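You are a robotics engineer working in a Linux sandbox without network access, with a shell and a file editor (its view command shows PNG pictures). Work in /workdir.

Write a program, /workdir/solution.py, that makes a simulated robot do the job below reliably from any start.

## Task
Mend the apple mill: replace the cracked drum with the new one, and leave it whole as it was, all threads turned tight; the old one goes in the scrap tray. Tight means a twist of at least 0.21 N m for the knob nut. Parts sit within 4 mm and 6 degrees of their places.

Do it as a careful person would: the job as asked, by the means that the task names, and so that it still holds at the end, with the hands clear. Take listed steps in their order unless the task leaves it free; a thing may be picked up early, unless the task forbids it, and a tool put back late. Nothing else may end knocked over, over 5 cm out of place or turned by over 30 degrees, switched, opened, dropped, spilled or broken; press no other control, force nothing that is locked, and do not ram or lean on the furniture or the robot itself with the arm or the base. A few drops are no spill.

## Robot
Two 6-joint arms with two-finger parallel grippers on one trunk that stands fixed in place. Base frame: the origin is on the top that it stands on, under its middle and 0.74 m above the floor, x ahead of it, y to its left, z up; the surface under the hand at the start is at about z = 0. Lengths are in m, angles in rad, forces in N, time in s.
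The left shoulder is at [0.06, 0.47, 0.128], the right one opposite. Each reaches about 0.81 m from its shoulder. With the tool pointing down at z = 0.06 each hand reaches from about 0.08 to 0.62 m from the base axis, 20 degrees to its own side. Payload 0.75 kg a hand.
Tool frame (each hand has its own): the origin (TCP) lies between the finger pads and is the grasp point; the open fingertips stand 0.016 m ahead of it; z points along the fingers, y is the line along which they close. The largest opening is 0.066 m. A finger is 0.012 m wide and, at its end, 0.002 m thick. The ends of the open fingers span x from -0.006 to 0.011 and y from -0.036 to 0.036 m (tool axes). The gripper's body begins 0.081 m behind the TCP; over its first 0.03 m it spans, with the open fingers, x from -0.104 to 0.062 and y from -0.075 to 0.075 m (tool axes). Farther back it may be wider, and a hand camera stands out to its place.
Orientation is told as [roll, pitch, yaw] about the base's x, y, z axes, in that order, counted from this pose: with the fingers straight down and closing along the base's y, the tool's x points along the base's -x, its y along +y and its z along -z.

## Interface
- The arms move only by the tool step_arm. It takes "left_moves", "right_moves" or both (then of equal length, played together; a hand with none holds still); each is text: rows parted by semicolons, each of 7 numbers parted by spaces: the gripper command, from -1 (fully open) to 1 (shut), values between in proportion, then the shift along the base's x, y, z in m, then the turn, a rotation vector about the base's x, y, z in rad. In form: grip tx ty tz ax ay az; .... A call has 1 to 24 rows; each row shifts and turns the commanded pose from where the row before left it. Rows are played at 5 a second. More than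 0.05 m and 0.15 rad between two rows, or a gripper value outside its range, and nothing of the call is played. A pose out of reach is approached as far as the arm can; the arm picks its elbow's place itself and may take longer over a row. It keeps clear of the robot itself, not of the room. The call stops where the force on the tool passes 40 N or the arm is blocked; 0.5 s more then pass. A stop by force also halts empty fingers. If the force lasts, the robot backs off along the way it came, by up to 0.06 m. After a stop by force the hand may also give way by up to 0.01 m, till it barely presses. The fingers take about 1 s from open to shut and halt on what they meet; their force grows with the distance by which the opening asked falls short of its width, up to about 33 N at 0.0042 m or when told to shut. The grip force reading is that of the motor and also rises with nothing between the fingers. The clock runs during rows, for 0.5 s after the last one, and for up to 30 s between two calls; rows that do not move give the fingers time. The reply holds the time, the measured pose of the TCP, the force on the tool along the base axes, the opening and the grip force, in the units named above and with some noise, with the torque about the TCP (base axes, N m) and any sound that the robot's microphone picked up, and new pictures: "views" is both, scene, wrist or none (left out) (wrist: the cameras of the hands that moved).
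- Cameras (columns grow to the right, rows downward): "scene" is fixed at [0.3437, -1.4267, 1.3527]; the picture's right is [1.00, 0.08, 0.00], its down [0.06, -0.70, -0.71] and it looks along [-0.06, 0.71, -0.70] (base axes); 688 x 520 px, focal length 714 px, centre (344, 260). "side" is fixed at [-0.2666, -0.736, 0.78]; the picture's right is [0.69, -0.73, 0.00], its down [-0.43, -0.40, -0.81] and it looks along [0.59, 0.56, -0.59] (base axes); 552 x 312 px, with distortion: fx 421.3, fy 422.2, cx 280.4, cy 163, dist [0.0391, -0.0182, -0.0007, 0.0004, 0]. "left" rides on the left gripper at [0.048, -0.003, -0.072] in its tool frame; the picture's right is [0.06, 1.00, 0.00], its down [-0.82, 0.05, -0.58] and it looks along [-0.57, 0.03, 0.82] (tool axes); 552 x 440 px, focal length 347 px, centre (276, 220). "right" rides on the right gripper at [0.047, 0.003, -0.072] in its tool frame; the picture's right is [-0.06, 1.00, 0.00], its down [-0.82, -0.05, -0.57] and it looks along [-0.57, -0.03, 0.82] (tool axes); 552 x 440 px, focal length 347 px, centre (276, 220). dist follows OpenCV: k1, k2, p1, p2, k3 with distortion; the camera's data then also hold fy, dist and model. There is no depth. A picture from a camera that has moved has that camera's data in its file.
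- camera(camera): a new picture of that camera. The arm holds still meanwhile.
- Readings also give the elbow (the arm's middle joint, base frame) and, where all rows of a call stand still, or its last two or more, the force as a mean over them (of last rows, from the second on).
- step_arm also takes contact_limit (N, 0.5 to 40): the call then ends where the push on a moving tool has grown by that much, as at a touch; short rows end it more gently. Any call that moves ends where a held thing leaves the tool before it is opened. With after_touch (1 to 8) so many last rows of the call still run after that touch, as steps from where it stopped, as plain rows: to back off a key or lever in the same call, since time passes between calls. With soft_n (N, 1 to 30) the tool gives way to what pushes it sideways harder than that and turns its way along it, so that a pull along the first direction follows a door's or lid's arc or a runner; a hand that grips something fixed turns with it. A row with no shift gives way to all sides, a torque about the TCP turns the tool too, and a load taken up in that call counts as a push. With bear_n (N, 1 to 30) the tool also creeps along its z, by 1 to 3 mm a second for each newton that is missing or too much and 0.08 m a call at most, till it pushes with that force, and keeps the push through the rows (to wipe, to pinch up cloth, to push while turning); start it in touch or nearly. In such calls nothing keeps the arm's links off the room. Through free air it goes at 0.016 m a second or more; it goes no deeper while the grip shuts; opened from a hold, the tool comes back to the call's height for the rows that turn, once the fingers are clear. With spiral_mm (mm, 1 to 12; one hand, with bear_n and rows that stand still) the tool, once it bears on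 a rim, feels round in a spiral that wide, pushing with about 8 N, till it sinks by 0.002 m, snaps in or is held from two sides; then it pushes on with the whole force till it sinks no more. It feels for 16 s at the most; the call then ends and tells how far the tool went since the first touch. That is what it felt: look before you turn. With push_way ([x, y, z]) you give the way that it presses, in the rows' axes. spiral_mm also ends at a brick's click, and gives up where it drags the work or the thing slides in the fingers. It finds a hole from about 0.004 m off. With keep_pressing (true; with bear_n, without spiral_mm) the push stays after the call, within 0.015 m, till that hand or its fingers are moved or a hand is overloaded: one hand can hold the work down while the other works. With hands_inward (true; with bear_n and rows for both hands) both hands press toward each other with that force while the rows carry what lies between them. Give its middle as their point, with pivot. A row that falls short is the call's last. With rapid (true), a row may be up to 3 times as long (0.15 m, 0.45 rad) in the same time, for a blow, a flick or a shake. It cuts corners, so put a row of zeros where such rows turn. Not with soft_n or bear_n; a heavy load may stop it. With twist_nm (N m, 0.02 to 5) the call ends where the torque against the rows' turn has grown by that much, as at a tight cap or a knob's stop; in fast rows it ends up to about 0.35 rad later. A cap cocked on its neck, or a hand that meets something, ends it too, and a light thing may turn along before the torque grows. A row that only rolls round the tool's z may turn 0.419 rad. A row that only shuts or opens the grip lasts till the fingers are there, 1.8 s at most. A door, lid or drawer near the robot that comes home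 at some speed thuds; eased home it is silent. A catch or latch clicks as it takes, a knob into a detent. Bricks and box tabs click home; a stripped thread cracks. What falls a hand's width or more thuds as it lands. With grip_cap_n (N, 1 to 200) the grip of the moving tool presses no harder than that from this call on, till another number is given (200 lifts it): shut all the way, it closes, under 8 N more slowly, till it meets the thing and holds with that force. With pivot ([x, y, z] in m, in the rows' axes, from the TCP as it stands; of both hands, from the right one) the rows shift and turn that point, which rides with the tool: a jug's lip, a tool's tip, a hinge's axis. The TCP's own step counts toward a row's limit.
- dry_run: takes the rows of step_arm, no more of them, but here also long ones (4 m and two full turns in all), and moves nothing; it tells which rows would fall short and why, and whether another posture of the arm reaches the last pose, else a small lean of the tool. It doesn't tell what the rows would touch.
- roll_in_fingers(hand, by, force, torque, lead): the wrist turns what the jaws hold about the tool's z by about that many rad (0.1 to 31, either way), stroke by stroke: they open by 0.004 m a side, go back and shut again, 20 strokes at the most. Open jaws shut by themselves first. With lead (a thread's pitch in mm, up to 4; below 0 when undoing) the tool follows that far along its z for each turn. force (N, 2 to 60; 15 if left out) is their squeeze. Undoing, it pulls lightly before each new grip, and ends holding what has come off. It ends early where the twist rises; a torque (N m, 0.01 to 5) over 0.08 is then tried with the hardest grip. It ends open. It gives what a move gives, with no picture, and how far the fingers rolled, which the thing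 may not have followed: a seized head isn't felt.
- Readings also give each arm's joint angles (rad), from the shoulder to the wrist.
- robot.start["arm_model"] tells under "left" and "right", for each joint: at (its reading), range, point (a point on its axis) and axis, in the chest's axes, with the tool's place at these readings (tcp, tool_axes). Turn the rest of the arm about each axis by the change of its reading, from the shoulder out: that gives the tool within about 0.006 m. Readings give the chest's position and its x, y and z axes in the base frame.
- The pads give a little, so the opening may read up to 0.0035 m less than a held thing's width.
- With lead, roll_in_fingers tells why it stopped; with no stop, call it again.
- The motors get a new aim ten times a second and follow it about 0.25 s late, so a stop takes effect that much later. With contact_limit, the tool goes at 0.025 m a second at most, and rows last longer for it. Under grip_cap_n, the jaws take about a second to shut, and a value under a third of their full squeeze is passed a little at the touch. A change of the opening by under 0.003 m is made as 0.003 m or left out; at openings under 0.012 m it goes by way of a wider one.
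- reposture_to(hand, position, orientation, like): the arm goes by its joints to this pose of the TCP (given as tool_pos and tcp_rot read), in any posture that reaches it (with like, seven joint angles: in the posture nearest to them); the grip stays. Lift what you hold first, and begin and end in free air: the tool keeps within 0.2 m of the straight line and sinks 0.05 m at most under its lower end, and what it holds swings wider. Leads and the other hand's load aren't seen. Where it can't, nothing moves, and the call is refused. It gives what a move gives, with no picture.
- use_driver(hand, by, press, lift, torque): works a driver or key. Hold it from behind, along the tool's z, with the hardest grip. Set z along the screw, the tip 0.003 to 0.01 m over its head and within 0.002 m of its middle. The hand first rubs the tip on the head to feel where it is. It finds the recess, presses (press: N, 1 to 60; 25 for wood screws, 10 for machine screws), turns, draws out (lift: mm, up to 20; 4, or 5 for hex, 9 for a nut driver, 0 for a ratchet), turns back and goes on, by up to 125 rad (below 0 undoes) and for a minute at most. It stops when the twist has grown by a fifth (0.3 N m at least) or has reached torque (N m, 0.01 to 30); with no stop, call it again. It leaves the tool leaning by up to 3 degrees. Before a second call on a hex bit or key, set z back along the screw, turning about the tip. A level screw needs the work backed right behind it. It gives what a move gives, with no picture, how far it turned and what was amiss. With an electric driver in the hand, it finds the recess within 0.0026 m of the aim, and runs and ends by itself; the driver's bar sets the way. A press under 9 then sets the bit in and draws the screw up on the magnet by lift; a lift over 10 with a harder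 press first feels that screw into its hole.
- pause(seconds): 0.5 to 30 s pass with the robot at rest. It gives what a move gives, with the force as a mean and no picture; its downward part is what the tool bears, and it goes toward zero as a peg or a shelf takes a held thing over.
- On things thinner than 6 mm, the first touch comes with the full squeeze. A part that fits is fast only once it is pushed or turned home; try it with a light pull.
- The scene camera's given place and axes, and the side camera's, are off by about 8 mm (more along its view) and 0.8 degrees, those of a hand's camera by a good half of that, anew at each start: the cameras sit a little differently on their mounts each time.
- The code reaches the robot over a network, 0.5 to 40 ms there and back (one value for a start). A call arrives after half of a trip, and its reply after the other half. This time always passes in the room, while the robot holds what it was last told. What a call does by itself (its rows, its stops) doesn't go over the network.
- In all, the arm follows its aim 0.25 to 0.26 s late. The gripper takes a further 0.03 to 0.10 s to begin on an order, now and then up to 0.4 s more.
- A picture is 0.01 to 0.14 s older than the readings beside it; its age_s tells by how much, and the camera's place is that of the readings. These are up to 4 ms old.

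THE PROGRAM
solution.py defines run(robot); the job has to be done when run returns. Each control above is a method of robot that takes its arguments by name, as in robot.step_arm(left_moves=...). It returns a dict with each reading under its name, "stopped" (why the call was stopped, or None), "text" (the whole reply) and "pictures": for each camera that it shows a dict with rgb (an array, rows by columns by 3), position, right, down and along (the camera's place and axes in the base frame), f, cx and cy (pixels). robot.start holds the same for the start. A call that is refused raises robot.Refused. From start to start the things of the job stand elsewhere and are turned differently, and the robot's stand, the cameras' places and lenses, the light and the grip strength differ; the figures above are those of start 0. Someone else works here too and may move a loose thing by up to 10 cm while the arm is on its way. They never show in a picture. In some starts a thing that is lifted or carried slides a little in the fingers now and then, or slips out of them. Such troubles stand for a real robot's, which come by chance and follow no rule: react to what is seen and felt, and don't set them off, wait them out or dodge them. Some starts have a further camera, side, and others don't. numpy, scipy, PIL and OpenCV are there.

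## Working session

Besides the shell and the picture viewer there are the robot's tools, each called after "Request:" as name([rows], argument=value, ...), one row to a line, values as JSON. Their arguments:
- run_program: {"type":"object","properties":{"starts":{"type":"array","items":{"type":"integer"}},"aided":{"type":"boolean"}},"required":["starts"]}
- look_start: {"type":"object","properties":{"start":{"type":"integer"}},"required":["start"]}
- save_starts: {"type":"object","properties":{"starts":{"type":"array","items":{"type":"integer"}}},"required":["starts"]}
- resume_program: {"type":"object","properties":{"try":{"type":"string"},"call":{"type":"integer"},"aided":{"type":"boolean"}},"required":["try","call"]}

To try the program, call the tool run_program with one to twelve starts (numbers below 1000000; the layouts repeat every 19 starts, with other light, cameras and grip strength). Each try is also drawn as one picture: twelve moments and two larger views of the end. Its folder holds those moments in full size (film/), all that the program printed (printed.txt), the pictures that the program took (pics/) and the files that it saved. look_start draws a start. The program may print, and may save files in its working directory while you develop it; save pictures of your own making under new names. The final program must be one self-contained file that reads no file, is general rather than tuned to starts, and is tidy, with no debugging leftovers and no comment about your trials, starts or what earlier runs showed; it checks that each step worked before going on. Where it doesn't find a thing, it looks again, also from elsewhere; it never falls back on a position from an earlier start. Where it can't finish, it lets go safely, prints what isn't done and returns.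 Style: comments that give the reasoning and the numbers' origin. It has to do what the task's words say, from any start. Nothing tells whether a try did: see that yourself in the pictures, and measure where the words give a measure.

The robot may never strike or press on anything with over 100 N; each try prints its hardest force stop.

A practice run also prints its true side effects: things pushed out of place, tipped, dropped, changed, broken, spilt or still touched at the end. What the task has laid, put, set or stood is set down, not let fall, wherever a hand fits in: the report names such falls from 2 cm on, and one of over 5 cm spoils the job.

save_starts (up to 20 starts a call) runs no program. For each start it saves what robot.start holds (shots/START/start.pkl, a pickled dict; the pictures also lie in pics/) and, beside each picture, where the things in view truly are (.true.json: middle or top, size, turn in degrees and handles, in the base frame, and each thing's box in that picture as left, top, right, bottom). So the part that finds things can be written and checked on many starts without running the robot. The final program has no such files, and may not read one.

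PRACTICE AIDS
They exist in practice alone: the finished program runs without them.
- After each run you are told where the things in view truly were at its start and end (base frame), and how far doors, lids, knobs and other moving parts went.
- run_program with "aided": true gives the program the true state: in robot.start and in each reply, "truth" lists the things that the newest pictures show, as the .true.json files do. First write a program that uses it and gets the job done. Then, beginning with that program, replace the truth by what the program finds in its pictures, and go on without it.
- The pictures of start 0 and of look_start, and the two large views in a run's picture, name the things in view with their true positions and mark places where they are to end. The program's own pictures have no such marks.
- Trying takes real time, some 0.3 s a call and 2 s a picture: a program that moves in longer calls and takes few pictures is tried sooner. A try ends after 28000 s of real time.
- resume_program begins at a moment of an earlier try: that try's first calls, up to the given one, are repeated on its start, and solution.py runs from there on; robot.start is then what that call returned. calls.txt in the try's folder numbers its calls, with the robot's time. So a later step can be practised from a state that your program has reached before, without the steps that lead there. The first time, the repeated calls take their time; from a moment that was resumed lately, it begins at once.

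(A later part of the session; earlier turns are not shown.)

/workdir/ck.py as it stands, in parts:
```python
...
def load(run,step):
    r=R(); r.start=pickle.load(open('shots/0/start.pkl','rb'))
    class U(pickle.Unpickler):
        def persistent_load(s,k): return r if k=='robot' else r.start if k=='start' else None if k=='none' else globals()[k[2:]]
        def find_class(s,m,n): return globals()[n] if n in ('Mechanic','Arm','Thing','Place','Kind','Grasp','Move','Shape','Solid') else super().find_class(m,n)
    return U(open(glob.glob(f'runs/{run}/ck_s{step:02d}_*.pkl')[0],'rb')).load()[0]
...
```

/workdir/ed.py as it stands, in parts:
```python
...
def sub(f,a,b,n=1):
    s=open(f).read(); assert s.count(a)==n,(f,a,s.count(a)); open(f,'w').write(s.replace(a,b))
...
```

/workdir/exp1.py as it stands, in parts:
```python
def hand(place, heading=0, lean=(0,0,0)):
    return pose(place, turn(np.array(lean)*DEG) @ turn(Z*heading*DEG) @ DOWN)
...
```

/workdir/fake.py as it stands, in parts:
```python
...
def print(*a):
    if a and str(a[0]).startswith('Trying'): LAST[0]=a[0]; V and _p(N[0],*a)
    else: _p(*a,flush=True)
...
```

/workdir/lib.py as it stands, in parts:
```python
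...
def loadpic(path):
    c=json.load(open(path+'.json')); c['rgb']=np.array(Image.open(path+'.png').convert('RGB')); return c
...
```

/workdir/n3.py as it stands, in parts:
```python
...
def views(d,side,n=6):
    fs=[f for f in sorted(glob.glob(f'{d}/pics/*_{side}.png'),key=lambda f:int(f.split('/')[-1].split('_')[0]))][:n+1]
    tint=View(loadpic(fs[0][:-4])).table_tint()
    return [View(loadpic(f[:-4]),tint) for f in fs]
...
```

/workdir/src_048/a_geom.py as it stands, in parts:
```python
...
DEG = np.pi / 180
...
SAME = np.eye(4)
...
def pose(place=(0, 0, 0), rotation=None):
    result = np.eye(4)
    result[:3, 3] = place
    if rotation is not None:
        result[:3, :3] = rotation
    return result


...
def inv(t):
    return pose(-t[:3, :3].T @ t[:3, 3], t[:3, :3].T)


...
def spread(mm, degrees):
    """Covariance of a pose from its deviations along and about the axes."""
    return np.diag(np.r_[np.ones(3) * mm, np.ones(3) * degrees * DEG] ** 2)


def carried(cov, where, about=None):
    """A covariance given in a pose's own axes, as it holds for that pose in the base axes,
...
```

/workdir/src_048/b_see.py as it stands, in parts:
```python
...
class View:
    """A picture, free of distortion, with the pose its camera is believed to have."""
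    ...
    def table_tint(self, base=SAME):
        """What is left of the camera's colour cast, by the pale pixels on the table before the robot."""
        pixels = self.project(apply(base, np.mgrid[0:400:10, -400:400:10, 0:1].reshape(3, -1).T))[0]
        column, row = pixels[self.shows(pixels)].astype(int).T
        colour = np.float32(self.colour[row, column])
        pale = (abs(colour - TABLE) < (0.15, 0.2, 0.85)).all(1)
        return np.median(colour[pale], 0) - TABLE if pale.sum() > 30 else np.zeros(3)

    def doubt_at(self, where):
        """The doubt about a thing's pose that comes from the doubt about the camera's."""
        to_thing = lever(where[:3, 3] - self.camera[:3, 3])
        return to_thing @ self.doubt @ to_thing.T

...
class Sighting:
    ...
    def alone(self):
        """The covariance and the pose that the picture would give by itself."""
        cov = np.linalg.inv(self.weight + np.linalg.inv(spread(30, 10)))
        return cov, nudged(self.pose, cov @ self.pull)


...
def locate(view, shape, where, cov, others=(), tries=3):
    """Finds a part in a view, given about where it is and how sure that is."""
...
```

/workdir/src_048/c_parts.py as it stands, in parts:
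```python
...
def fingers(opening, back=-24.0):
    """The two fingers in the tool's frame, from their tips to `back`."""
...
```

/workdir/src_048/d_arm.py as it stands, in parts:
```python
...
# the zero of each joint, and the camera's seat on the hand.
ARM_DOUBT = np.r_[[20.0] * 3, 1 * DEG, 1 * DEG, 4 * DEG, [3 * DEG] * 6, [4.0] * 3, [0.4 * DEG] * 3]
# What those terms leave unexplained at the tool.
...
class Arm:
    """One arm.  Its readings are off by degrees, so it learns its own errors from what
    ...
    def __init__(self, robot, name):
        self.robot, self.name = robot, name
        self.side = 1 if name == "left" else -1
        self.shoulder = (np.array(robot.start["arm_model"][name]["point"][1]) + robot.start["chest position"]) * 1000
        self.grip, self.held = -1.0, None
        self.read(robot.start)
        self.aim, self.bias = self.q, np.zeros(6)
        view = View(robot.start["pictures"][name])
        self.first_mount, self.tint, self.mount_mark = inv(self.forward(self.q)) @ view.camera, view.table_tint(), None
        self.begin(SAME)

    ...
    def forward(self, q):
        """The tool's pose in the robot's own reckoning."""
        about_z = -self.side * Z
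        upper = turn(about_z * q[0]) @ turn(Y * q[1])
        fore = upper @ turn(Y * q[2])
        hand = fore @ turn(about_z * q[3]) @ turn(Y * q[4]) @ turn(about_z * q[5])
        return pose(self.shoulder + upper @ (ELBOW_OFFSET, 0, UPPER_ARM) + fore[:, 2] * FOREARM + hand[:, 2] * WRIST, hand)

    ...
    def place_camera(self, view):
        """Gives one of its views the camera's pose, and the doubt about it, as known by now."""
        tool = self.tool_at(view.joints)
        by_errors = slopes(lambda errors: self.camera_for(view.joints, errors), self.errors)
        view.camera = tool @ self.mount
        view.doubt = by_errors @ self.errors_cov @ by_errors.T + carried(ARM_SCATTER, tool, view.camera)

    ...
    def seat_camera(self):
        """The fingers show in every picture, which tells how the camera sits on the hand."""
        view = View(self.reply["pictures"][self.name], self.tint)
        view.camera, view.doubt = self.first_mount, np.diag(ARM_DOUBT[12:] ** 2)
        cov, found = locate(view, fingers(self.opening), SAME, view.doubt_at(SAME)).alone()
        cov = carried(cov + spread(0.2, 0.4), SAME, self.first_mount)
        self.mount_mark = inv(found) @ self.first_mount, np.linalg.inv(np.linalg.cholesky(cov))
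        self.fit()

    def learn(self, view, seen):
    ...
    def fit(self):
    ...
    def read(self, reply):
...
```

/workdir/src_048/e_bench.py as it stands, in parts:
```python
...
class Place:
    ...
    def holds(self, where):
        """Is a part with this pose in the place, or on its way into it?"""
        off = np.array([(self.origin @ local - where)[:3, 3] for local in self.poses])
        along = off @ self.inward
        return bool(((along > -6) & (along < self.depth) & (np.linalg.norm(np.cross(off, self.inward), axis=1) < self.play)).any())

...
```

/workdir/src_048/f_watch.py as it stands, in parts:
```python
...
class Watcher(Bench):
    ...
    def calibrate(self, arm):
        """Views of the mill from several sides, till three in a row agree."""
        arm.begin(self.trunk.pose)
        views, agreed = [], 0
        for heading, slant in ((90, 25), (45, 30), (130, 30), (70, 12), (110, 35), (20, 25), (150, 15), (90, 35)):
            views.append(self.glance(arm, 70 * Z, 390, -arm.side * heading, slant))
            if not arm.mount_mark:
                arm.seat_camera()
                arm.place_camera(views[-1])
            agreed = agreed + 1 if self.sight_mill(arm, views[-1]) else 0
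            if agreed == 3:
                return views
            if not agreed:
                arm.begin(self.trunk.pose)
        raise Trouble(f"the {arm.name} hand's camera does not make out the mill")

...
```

View /workdir/v/a.png

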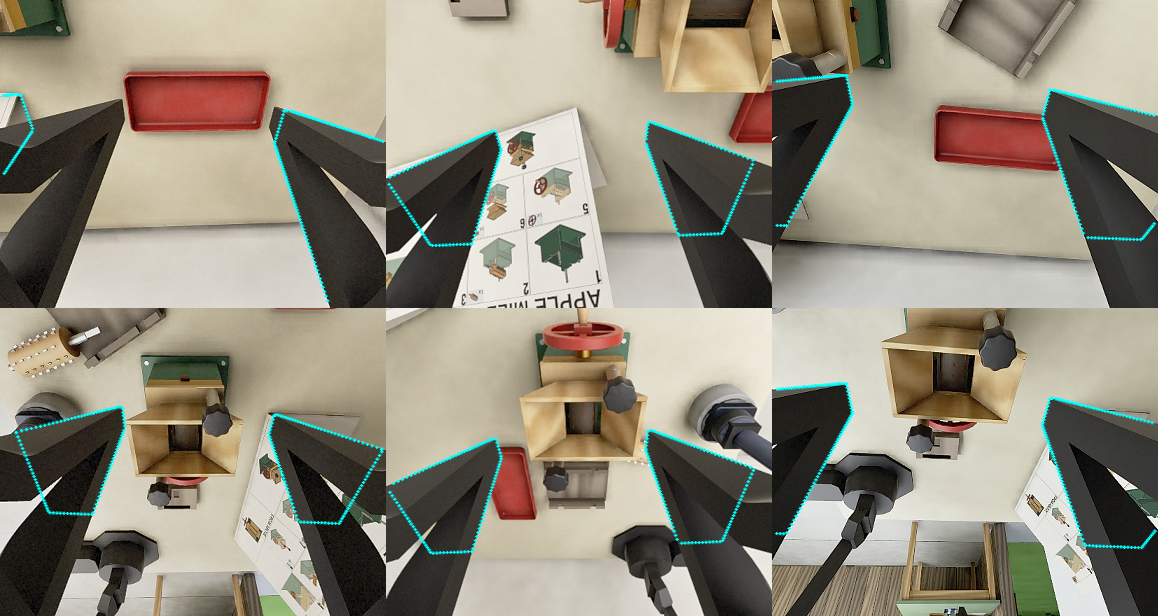

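```bash
cd /workdir && cat ed.py | cut -c1-200 | head; python3 - <<'E'
exec(open('ed.py').read())
sub(d,'''        """The fingers show in every picture, which tells how the camera sits on the hand."""
        view = View(self.reply["pictures"][self.name], self.tint)
        view.camera, view.doubt = self.first_mount, np.diag(ARM_DOUBT[12:] ** 2)
        cov, found = locate(view, fingers(self.opening), SAME, view.doubt_at(SAME)).alone()
        cov = carried(cov + spread(0.2, 0.4), SAME, self.first_mount)
        self.mount_mark = inv(found) @ self.first_mount, np.linalg.inv(np.linalg.cholesky(cov))
        self.fit()
''','''        """The fingers show in every picture, which tells how the camera sits on the hand.  Its given place may
        be 20 mm off along its view, and from so wrong a depth only one finger comes to fit.  So the fit
        begins at several depths, and the one that has matched the most edge in any picture holds."""
        view = View(self.reply["pictures"][self.name], self.tint)
        view.camera, view.doubt = self.first_mount, spread(4, 0.4)
        for depth in range(-24, 25, 8):
            seen = locate(view, fingers(self.opening), pose(depth * self.first_mount[:3, 2]), view.doubt_at(SAME))
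            if seen.count > self.finger_edges:
                self.finger_edges, (cov, found) = seen.count, seen.alone()
                cov = carried(cov + spread(0.2, 0.4), SAME, self.first_mount)
                self.mount_mark = inv(found) @ self.first_mount, np.linalg.inv(np.linalg.cholesky(cov))
        self.fit()
''')
sub(d,'''        self.first_mount, self.tint, self.mount_mark = inv(self.forward(self.q)) @ view.camera, view.table_tint(), None
''','''        self.first_mount, self.tint = inv(self.forward(self.q)) @ view.camera, view.table_tint()
        self.mount_mark, self.finger_edges = None, 0
''')
sub(d,"[4.0] * 3, [0.4 * DEG] * 3]","[7.0] * 3, [0.4 * DEG] * 3]")
sub(f,'''            if not arm.mount_mark:
                arm.seat_camera()
                arm.place_camera(views[-1])
''','''            arm.seat_camera()
            arm.place_camera(views[-1])
''')
E
cat > n6.py <<'E'
exec(open('ck.py').read())
from lib import loadpic
from multiprocessing import Pool
def one(a):
    d,side=a; n=int(d.split('start')[1])
    if '043' in d: arm=load(d[5:],0).arms[side=='right']; old=arm.errors[12:15].copy(); arm.finger_edges=0; arm.opening=65.9; arm.marks=[]
    else:
        class B: start=pickle.load(open(f'shots/{n}/start.pkl','rb'))
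        arm=Arm(B,side); old=None
    fs=sorted(glob.glob(f'{d}/pics/*_{side}.png'),key=lambda f:int(f.split('/')[-1].split('_')[0]))[1:4]
    out=[]
    for f in fs:
        arm.finger_edges=0; arm.reply={'pictures':{side:loadpic(f[:-4])}}; arm.seat_camera(); out.append((arm.errors[12:15].copy(),arm.finger_edges))
    ref=max(out,key=lambda o:o[1])[0]
    return '%s %s %s %s old %s'%(d[5:],side[0],ref.round(1),' '.join('%.1f/%d'%(np.linalg.norm(o-ref),c) for o,c in out),'' if old is None else np.linalg.norm(old-ref).round(1))
if __name__=='__main__':
    with Pool(2) as p:
        for l in p.imap(one,[(d,s) for d in sorted(glob.glob('runs/04[38]_start*')) for s in('left','right')]): print(l)
E
time python3 n6.py 2>&1 | head -44
```

```text
c,d,e,f,g=['src/'+x for x in ('c_parts.py','d_arm.py','e_bench.py','f_watch.py','g_work.py')]
def sub(f,a,b,n=1):
    s=open(f).read(); assert s.count(a)==n,(f,a,s.count(a)); open(f,'w').write(s.replace(a,b))
def between(f,a,b,new):
    s=open(f).read(); i=s.index(a); j=s.index(b,i); open(f,'w').write(s[:i]+new+s[j:])
043_start50 l [ 2.8 -1.7 -9.6] 0.3/168 0.0/174 0.2/167 old 0.2
043_start50 r [-3.5 -3.8  3.3] 0.2/177 0.0/188 0.1/175 old 0.4
043_start51 l [ 0.2  0.2 -5.9] 0.2/166 0.0/173 0.1/168 old 0.4
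043_start51 r [-0.7 -1.7 -8.4] 0.1/160 0.0/169 0.2/165 old 0.2
043_start52 l [-5.1  0.8  1.7] 0.1/170 0.0/186 0.2/170 old 0.4
043_start52 r [-3.8 -1.3  3. ] 0.0/179 0.0/182 0.1/182 old 0.2
043_start53 l [-0.7  0.2  0.5] 0.2/179 0.0/180 0.3/163 old 0.5
043_start53 r [-2.3 -0.8  1.9] 0.3/167 0.0/182 0.1/174 old 0.3
043_start54 l [ 0.4  0.1 -8.6] 0.1/177 0.0/179 0.3/167 old 0.2
043_start54 r [ 6.9  1.1 -7.2] 0.7/154 0.0/171 0.1/161 old 0.6
043_start55 l [  6.5  -5.2 -14.2] 0.2/157 0.0/160 0.1/154 old 9.8
043_start55 r [-3.3 -4.5  3.6] 0.1/171 0.0/187 0.0/181 old 0.3
043_start56 l [-5.7  8.1  5.5] 0.1/191 0.0/195 0.1/187 old 0.3
043_start56 r [-3.2 -1.8  1. ] 0.1/179 0.0/184 0.2/177 old 0.2
043_start57 l [-8.1 -0.4  2.6] 0.1/184 0.0/187 0.2/173 old 0.3
043_start57 r [-2.   0.6  3.7] 0.1/172 0.0/190 0.1/182 old 0.2
043_start58 l [-2.1 -0.9  4.4] 0.2/185 0.0/186 0.1/182 old 0.3
043_start58 r [ 0.9  0.5 -0.4] 0.2/172 0.2/172 0.0/177 old 0.4
043_start59 l [3.4 1.1 5.2] 0.2/182 0.1/180 0.0/182 old 0.4
043_start59 r [ 4.5 -2.5 -4.2] 0.3/163 0.0/172 0.2/167 old 0.4
048_start69 l [-3.6  0.3  5.6] 0.1/184 0.0/190 0.1/184 old 
048_start69 r [-0.8 -6.   6.8] 0.3/179 0.0/194 0.1/178 old 
048_start70 l [-2.4 -1.9  7.1] 0.2/186 0.0/191 0.1/187 old 
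048_start70 r [ 3.7  3.3 -5.1] 0.1/166 0.0/170 0.3/164 old 
048_start71 l [-0.7  6.7  2.8] 0.2/168 0.0/185 0.1/183 old 
048_start71 r [-0.3  0.7  1.7] 0.2/173 0.0/177 0.2/176 old 
048_start72 l [ 4.   1.5 -0.1] 0.0/184 0.3/182 0.2/180 old 
048_start72 r [ 15.6   3.1 -10.4] 0.0/166 0.2/161 19.5/150 old 
048_start73 l [  6.9  -2.7 -17.3] 0.1/166 0.0/172 0.3/164 old 
048_start73 r [ 8.5  6.4 -9.4] 0.8/151 0.0/169 0.4/158 old 
048_start74 l [-8.9 -0.7 12. ] 0.1/180 0.0/198 0.1/197 old 
048_start74 r [ 7.   1.7 -1.2] 0.0/171 0.0/166 0.4/152 old 
048_start75 l [ 5.   1.7 -5.5] 0.1/163 0.0/169 0.1/167 old 
048_start75 r [ 0.3 -0.8  0.3] 0.1/178 0.0/180 0.1/175 old 
048_start76 l [-1.  -0.3 -3. ] 0.1/174 0.0/179 0.1/176 old 
048_start76 r [2.5 1.2 5.2] 0.1/172 0.0/188 0.1/179 old 
048_start77 l [-4.3  0.4  4.4] 0.0/190 0.1/188 0.1/181 old 
048_start77 r [-4.5 -2.1  6.5] 0.1/182 0.1/182 0.0/189 old 
048_start78 l [-11.6   5.    9.5] 0.0/194 0.0/200 0.0/198 old 
048_start78 r [-2.8  2.3 -2.3] 0.2/170 0.0/175 0.2/166 old 
real	1m45.493s
user	3m5.165s
sys	0m14.593s
```

```bash
cd /workdir; cat mk.sh; ls; ls runs | tail -20
```

```text
#!/bin/sh
# mk.sh [experiment.py [checkpoint.pkl]] -> solution.py   (no args: the final file)
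if [ -z "$1" ]; then cat src/*.py > solution.py; else
cat src/*.py harness.py > solution.py
if [ -n "$2" ]; then python3 -c "
import sys,zlib,base64
f=sys.argv[1]; print('STATE=%r\nSTATE_N=%s'%(base64.b64encode(zlib.compress(open(f,'rb').read())).decode(),f[:-4].split('_')[-1]))" $2 >> solution.py; else echo "STATE=None" >> solution.py; fi
cat $1 >> solution.py; fi
python3 -m py_compile solution.py
__pycache__
an.py
ba0.py
ck.py
dbg.py
dev_arm.py
dev_arm2.py
dev_cal.py
dev_col.py
dev_dims.py
dev_finger.py
dev_id.py
dev_id2.py
dev_model.py
dev_sv.py
dev_top.py
dims0.pkl
dims1.pkl
dr.py
e1.py
e2.py
e3.py
e4.py
e5.py
e6.py
e7.py
e8.py
e9.py
ed.py
exp1.py
exp10.py
exp11.py
exp12.py
exp13.py
exp14.py
exp15.py
exp16.py
exp17.py
exp18.py
exp19.py
exp2.py
exp20.py
exp21.py
exp22.py
exp23.py
exp3.py
exp4.py
exp5.py
exp6.py
exp7.py
exp8.py
exp9.py
exp_fine.py
exp_id.py
f0.txt
f1.txt
f2.txt
fake.py
fw.py
harness.py
lf.py
lf2.py
lf3.py
lg.sh
lib.py
m1.py
m2.py
m3.py
m4.py
m5.py
m6.py
m7.py
m8.py
m9.py
meas.py
mk.sh
mk21.py
mont.py
mov.py
moved.py
mv.py
n1.py
n2.py
n3.py
n4.pkl
n4.py
n5.py
n6.py
nz.py
o1.txt
o2.txt
old_e_bench.py
p1.py
pics
plot.py
pv.py
q2.py
refit.py
runs
searches.pkl
shots
slides.py
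slot.py
solution.py
solution_042.py
solution_048.py
src
src_042
src_043
src_048
src_ctx10
src_ctx3
src_ctx4
src_ctx5
src_ctx6
src_ctx8a
src_ctx9
start0
steps.py
t.py
t1.py
t10.py
t11.py
t12.py
t13.py
t14.py
t2.py
t3.py
t4.py
t5.py
t6.py
t7.py
t8.py
t9.py
t_flip.py
t_mill.py
t_survey.py
thr.py
thr2.py
top.py
tr.py
tv.py
v
044_start53
045_start55
046_start50
047_start58
048_start69
048_start70
048_start71
048_start72
048_start73
048_start74
048_start75
048_start76
048_start77
048_start78
049_start69
049_start72
049_start73
049_start74
050_start73
051_start72
```

```bash
cd /workdir; diff -ru src_048 src | head -150; cat exp17.py | head -80
```

```text
diff -ru src_048/d_arm.py src/d_arm.py
--- src_048/d_arm.py	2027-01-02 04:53:11.948560331 +0000
+++ src/d_arm.py	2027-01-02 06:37:06.712469888 +0000
@@ -16,7 +16,7 @@
 WIDEST = 66.0
 # The doubt about an arm before it has looked: where its base stands in the mill's frame,
 # the zero of each joint, and the camera's seat on the hand.
-ARM_DOUBT = np.r_[[20.0] * 3, 1 * DEG, 1 * DEG, 4 * DEG, [3 * DEG] * 6, [4.0] * 3, [0.4 * DEG] * 3]
+ARM_DOUBT = np.r_[[20.0] * 3, 1 * DEG, 1 * DEG, 4 * DEG, [3 * DEG] * 6, [7.0] * 3, [0.4 * DEG] * 3]
 # What those terms leave unexplained at the tool.
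 ARM_SCATTER = spread(0.7, 0.25)
 
@@ -60,7 +60,8 @@
         self.read(robot.start)
         self.aim, self.bias = self.q, np.zeros(6)
         view = View(robot.start["pictures"][name])
-        self.first_mount, self.tint, self.mount_mark = inv(self.forward(self.q)) @ view.camera, view.table_tint(), None
+        self.first_mount, self.tint = inv(self.forward(self.q)) @ view.camera, view.table_tint()
+        self.mount_mark, self.finger_edges = None, 0
         self.begin(SAME)
 
     def begin(self, base):
@@ -166,12 +167,17 @@
         return view
 
     def seat_camera(self):
-        """The fingers show in every picture, which tells how the camera sits on the hand."""
+        """The fingers show in every picture, which tells how the camera sits on the hand.  Its given place may
+        be 20 mm off along its view, and from so wrong a depth only one finger comes to fit.  So the fit
+        begins at several depths, and the one that has matched the most edge in any picture holds."""
         view = View(self.reply["pictures"][self.name], self.tint)
-        view.camera, view.doubt = self.first_mount, np.diag(ARM_DOUBT[12:] ** 2)
-        cov, found = locate(view, fingers(self.opening), SAME, view.doubt_at(SAME)).alone()
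-        cov = carried(cov + spread(0.2, 0.4), SAME, self.first_mount)
-        self.mount_mark = inv(found) @ self.first_mount, np.linalg.inv(np.linalg.cholesky(cov))
+        view.camera, view.doubt = self.first_mount, spread(4, 0.4)
+        for depth in range(-24, 25, 8):
+            seen = locate(view, fingers(self.opening), pose(depth * self.first_mount[:3, 2]), view.doubt_at(SAME))
+            if seen.count > self.finger_edges:
+                self.finger_edges, (cov, found) = seen.count, seen.alone()
+                cov = carried(cov + spread(0.2, 0.4), SAME, self.first_mount)
+                self.mount_mark = inv(found) @ self.first_mount, np.linalg.inv(np.linalg.cholesky(cov))
         self.fit()
 
     def learn(self, view, seen):
diff -ru src_048/f_watch.py src/f_watch.py
--- src_048/f_watch.py	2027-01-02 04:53:11.948618241 +0000
+++ src/f_watch.py	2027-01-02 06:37:06.713413119 +0000
@@ -277,9 +277,8 @@
         views, agreed = [], 0
         for heading, slant in ((90, 25), (45, 30), (130, 30), (70, 12), (110, 35), (20, 25), (150, 15), (90, 35)):
             views.append(self.glance(arm, 70 * Z, 390, -arm.side * heading, slant))
-            if not arm.mount_mark:
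-                arm.seat_camera()
-                arm.place_camera(views[-1])
+            arm.seat_camera()
+            arm.place_camera(views[-1])
             agreed = agreed + 1 if self.sight_mill(arm, views[-1]) else 0
             if agreed == 3:
                 return views
def run(robot): job(robot)
```

```bash
cd /workdir; ./mk.sh exp17.py; cat harness.py | head -120; df -h /workdir | tail -1; free -m
```

```text
# ---- dev harness (never part of the final file)
import pickle, base64, zlib, time, io, traceback
np.set_printoptions(precision=1, suppress=True, linewidth=220)
class Proxy:
    def __init__(s, robot, n=0): s._r, s.n, s.start, s.Refused, s.log, s.truth, s.t = robot, n, robot.start, robot.Refused, [], {}, 0; s.note(robot.start)
    def note(s, r):
        if r.get('truth'):
            for k in {t['name'] for t in r['truth']}: s.truth[k] = [t for t in r['truth'] if t['name'] == k]
            s.fresh = r['truth']
        s.last = r; s.t = r.get('t', s.t)
    def __getattr__(s, k):
        f = getattr(s._r, k)
        def g(**a):
            s.n += 1
            r = f(**a); s.note(r)
            odd = [l for l in r['text'].split('\n') if l and not l.startswith(('t:', 'left_', 'right_', 'chest', 'truth', 'stops so far')) and 'joints allow' not in l]
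            if k != 'camera' and (odd or r['stopped']): say('   !!', k, r['stopped'], ' | '.join(odd)[:400])
            return r
        return g
RB = [None]; LOG = []
def say(*a): LOG.append('%d ' % RB[0].n + ' '.join(map(str, a))); open('log.txt', 'a').write(LOG[-1] + '\n')
_print = print
def print(*a): say('PRINT', *a); _print(RB[0].n, *a)
class _P(pickle.Pickler):
    def persistent_id(s, o):
        if isinstance(o, Proxy): return 'robot'
        if isinstance(o, (Shape, Kind)) or o is SAME:
            for k, v in globals().items():
                if v is o: return 'g:' + k
        if isinstance(o, type) and globals().get(o.__name__) is o and o.__module__ == Arm.__module__: return 'g:' + o.__name__
        if isinstance(o, dict) and 'pictures' in o: return 'start'
        if isinstance(o, View): return 'none'
def checkpoint(name, state):
    b = io.BytesIO(); _P(b).dump(state); open(f'ck_{name}_{RB[0].n}.pkl', 'wb').write(b.getvalue()); say('CHECKPOINT', name)
def restore(robot):
    class U(pickle.Unpickler):
        def persistent_load(s, k): return robot if k == 'robot' else robot.start if k == 'start' else None if k == 'none' else globals()[k[2:]]
    robot.n = STATE_N
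    return U(io.BytesIO(zlib.decompress(base64.b64decode(STATE)))).load()
def d6(c): return np.r_[c[:3], c[3:] / DEG]
def f1(v): return '[' + ' '.join('%.1f' % x for x in np.ravel(v)) + ']'
def p6(t): return f1(np.r_[t[:3, 3], Rotation.from_matrix(t[:3, :3]).as_euler('xyz') / DEG])
M = [None]
def truth_of(thing, near):
    """true centre in the mill frame (aided runs)"""
    name = {'hopper': 'wooden hopper'}.get(thing.name, thing.name)
    ts = [t for t in getattr(RB[0], 'fresh', []) if t['name'] == name and 'centre' in t]
    if not ts or M[0] is None: return ''
    c = apply(near, thing.kind.shape.middle); t = min(ts, key=lambda t: np.linalg.norm(np.array(t['centre']) * 1000 - M[0] - c))
    return 'err %s y%s t%s' % (f1(c - np.array(t['centre']) * 1000 + M[0]), t['yaw'], t.get('tilt'))
def wrap(cls, name, before=None, after=None):
    f = getattr(cls, name)
    def g(self, *a, **k):
        st = before(self, *a, **k) if before else None
        r = f(self, *a, **k)
        if after: after(self, r, st, *a, **k)
        return r
    setattr(cls, name, g)
CUR = {}; FITS = []
def flush_view():
    if CUR: pickle.dump(dict(CUR, camera=CUR['view'].camera, doubt=CUR['view'].doubt, view=None), open('view_%04d_%s.pkl' % (CUR['n'], CUR['arm']), 'wb'))
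def _looked(arm, view, st):
    CUR.clear(); CUR.update(view=view, n=RB[0].n, png=cv2.imencode('.png', view.rgb)[1], f=view.f, centre=view.centre, blind=np.packbits(view.blind), tint=arm.tint, arm=arm.name, tool=arm.tool, opening=arm.opening, q=arm.q, marks=[], fits=[], truth=RB[0].last.get('truth'), m=M[0]); flush_view()
wrap(Arm, 'look', after=_looked)
_locate = locate
def locate(view, shape, where, cov, others=(), tries=3):
    s = _locate(view, shape, where, cov, others, tries); FITS.append((s, where, cov, shape, others)); return s
def shape_name(shape): return next((k for k, v in globals().items() if v is shape), None)
def note_fit(view, fit, pose_now):
    s, where, cov, shape, others = fit
    if CUR.get('view') is view:
        CUR['marks'].append(Outline(view, shape, pose_now, others, gap=6).pixels)
        CUR['fits'].append(dict(shape=shape_name(shape), where=where, cov=cov, pose=pose_now, merit=s.merit, others=[(shape_name(o), w) for o, w in others])); flush_view()
def _milled(b, r, st, arm, view, *a):
    s = FITS[-1][0]; say('  mill', arm.name[0], 'ok' if r else 'NO', '%.2f/%d' % (s.share, s.count), 'jump', f1(d6(change_to(arm.tool, st)))); note_fit(view, FITS[-1], SAME if r else s.pose); FITS.clear()
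wrap(Watcher, 'sight_mill', lambda b, arm, view, *a: arm.tool, _milled)
def _followed(b, r, st, view, thing, doubting=False):
    before, n = st; us = FITS[:n]; u = max(us, key=lambda f: f[0].merit); w = FITS[-1][0]
    ref = thing.holder.tool[:3, :3] if thing.holder else np.eye(3); c = change_to(thing.where, before).reshape(2, 3) @ ref
    say('  %s %s' % ('held' if thing.holder else 'see', thing.name), 'ok' if r else 'NO', '%.2f/%d %.2f' % (u[0].merit, u[0].count, w.merit if len(FITS) > n else 0), 'WIDE' if len(FITS) > n and w.merit > u[0].merit + .08 else '', 'd', f1(d6(c.ravel())), truth_of(thing, thing.where), ' '.join('%.2f' % f[0].merit for f in us) if n > 1 else '')
    note_fit(view, u, thing.where if r else u[0].pose); FITS.clear()
wrap(Watcher, 'follow', lambda b, view, thing, *a, **k: (FITS.clear(), (thing.where, 1 if thing.sure else len(thing.kind.spins)))[1], _followed)
def _fitted(shape, r, st, *a):
    say('  find', shape_name(shape), None if r is None else p6(r), ' '.join('%.2f' % f[0].merit for f in FITS)); FITS.clear()
wrap(Watcher, 'best_fit', lambda *a: FITS.clear(), _fitted); Watcher.best_fit = staticmethod(Watcher.best_fit)
def _chose(b, r, st, thing, place, *a, **k):
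    place = r.place
    arm = r.arm; g = place.origin @ r.local @ r.twin @ r.grasp.tool; s = thing.where @ r.grasp.tool
    say(' choose', thing.name, '->', place.host.name if place.host else 'table', arm.name, 'from', p6(s), 'e%.1f' % arm.effort(s), 'to', p6(g), 'e%.1f' % arm.effort(g), '%.1fs' % (time.process_time() - st))
wrap(Bench, 'plan', lambda *a, **k: time.process_time(), _chose)
for _n in ('inspect', 'search'): wrap(Watcher, _n, lambda b, thing, _n=_n: say(' ' + _n, thing.name))
wrap(Bench, 'go', after=lambda b, r, st, arm, goal, *a, **k: say('  went', arm.name[0], p6(goal), 'miss', f1(d6(change_to(arm.tool, goal)))))
def begin(robot):
    robot = RB[0] = Proxy(robot)
    h = robot.truth.get('wooden hopper')
    if h and not STATE: M[0] = np.array(h[0]['centre']) * 1000 * [1, 1, 0]
    return robot
wrap(Mechanic,'close_on',after=lambda arm,r,st,thing,*a:say('  closed %.1f'%arm.opening,'F %.0f'%arm.squeeze)); Mechanic.close_on=staticmethod(Mechanic.close_on)
wrap(Arm,'slide',after=lambda arm,r,st,goal,speed=6,free=True:None if free else say('  push miss',f1(d6(change_to(arm.tool,goal))),'F',f1(arm.force)))
wrap(Mechanic,'roll',after=lambda arm,r,st,angle,*a,**k:say('  roll %.3f'%angle,'tq %.2f lag %.3f z %.1f open %.1f'%(arm.torque[2],arm.aim[5]-arm.q[5],arm.tool[2,3],arm.opening),f1(arm.force)) if arm.grip>0 else None); Mechanic.roll=staticmethod(Mechanic.roll)
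import os
START=int(os.getcwd().split('start')[-1].split('_')[0]) if 'start' in os.getcwd() else -1
DROP=[]; DROPS={}
def _drop(b,r,st,arm):
    """practice only: lets the part fall as a slip would"""
    if DROP and arm.held:
        h=DROP.pop(0); say('FORCED DROP',arm.held.name,h); t=arm.held; h,tilt=h if isinstance(h,tuple) else (h,0)
        arm.slide(arm.within_reach(shifted(arm.tool,h*Z)@turned(X,tilt)),6); arm.held=None; arm.open_to(arm.opening+6)
        arm.slide(arm.within_reach(shifted(arm.tool,12*Z)),6); arm.held=t; arm.open_to(0)
wrap(Mechanic,'withdraw',after=_drop)
SLIP=[]; SLIPS={}; _go=Bench.go
def _slipgo(b,arm,goal):
    """practice only: lets the part fall somewhere on its way"""
    if SLIP and arm.held and (legs:=b.route(arm,goal)):
        s=SLIP.pop(0); path=sum(map(list,legs),[]); P=np.array([arm.tool_at(q)[:3,3] for q in [arm.q]+path]); d=np.cumsum(np.linalg.norm(np.diff(P,axis=0),axis=1))
        cut=[q for q,x in zip(path,d) if x<=s]
        if cut: arm.follow(cut,14)
        t=arm.held; say('FORCED DROP',t.name,'%.0f'%s,p6(t.where)); arm.held=None; arm.open_to(arm.opening+7); arm.play([arm.aim]*3); arm.held=t; arm.open_to(0)
/dev/vda        252G  7.9G   74G  10% /
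               total        used        free      shared  buff/cache   available
Mem:            3984         365        3290          13         591        3619
Swap:              0           0           0
```

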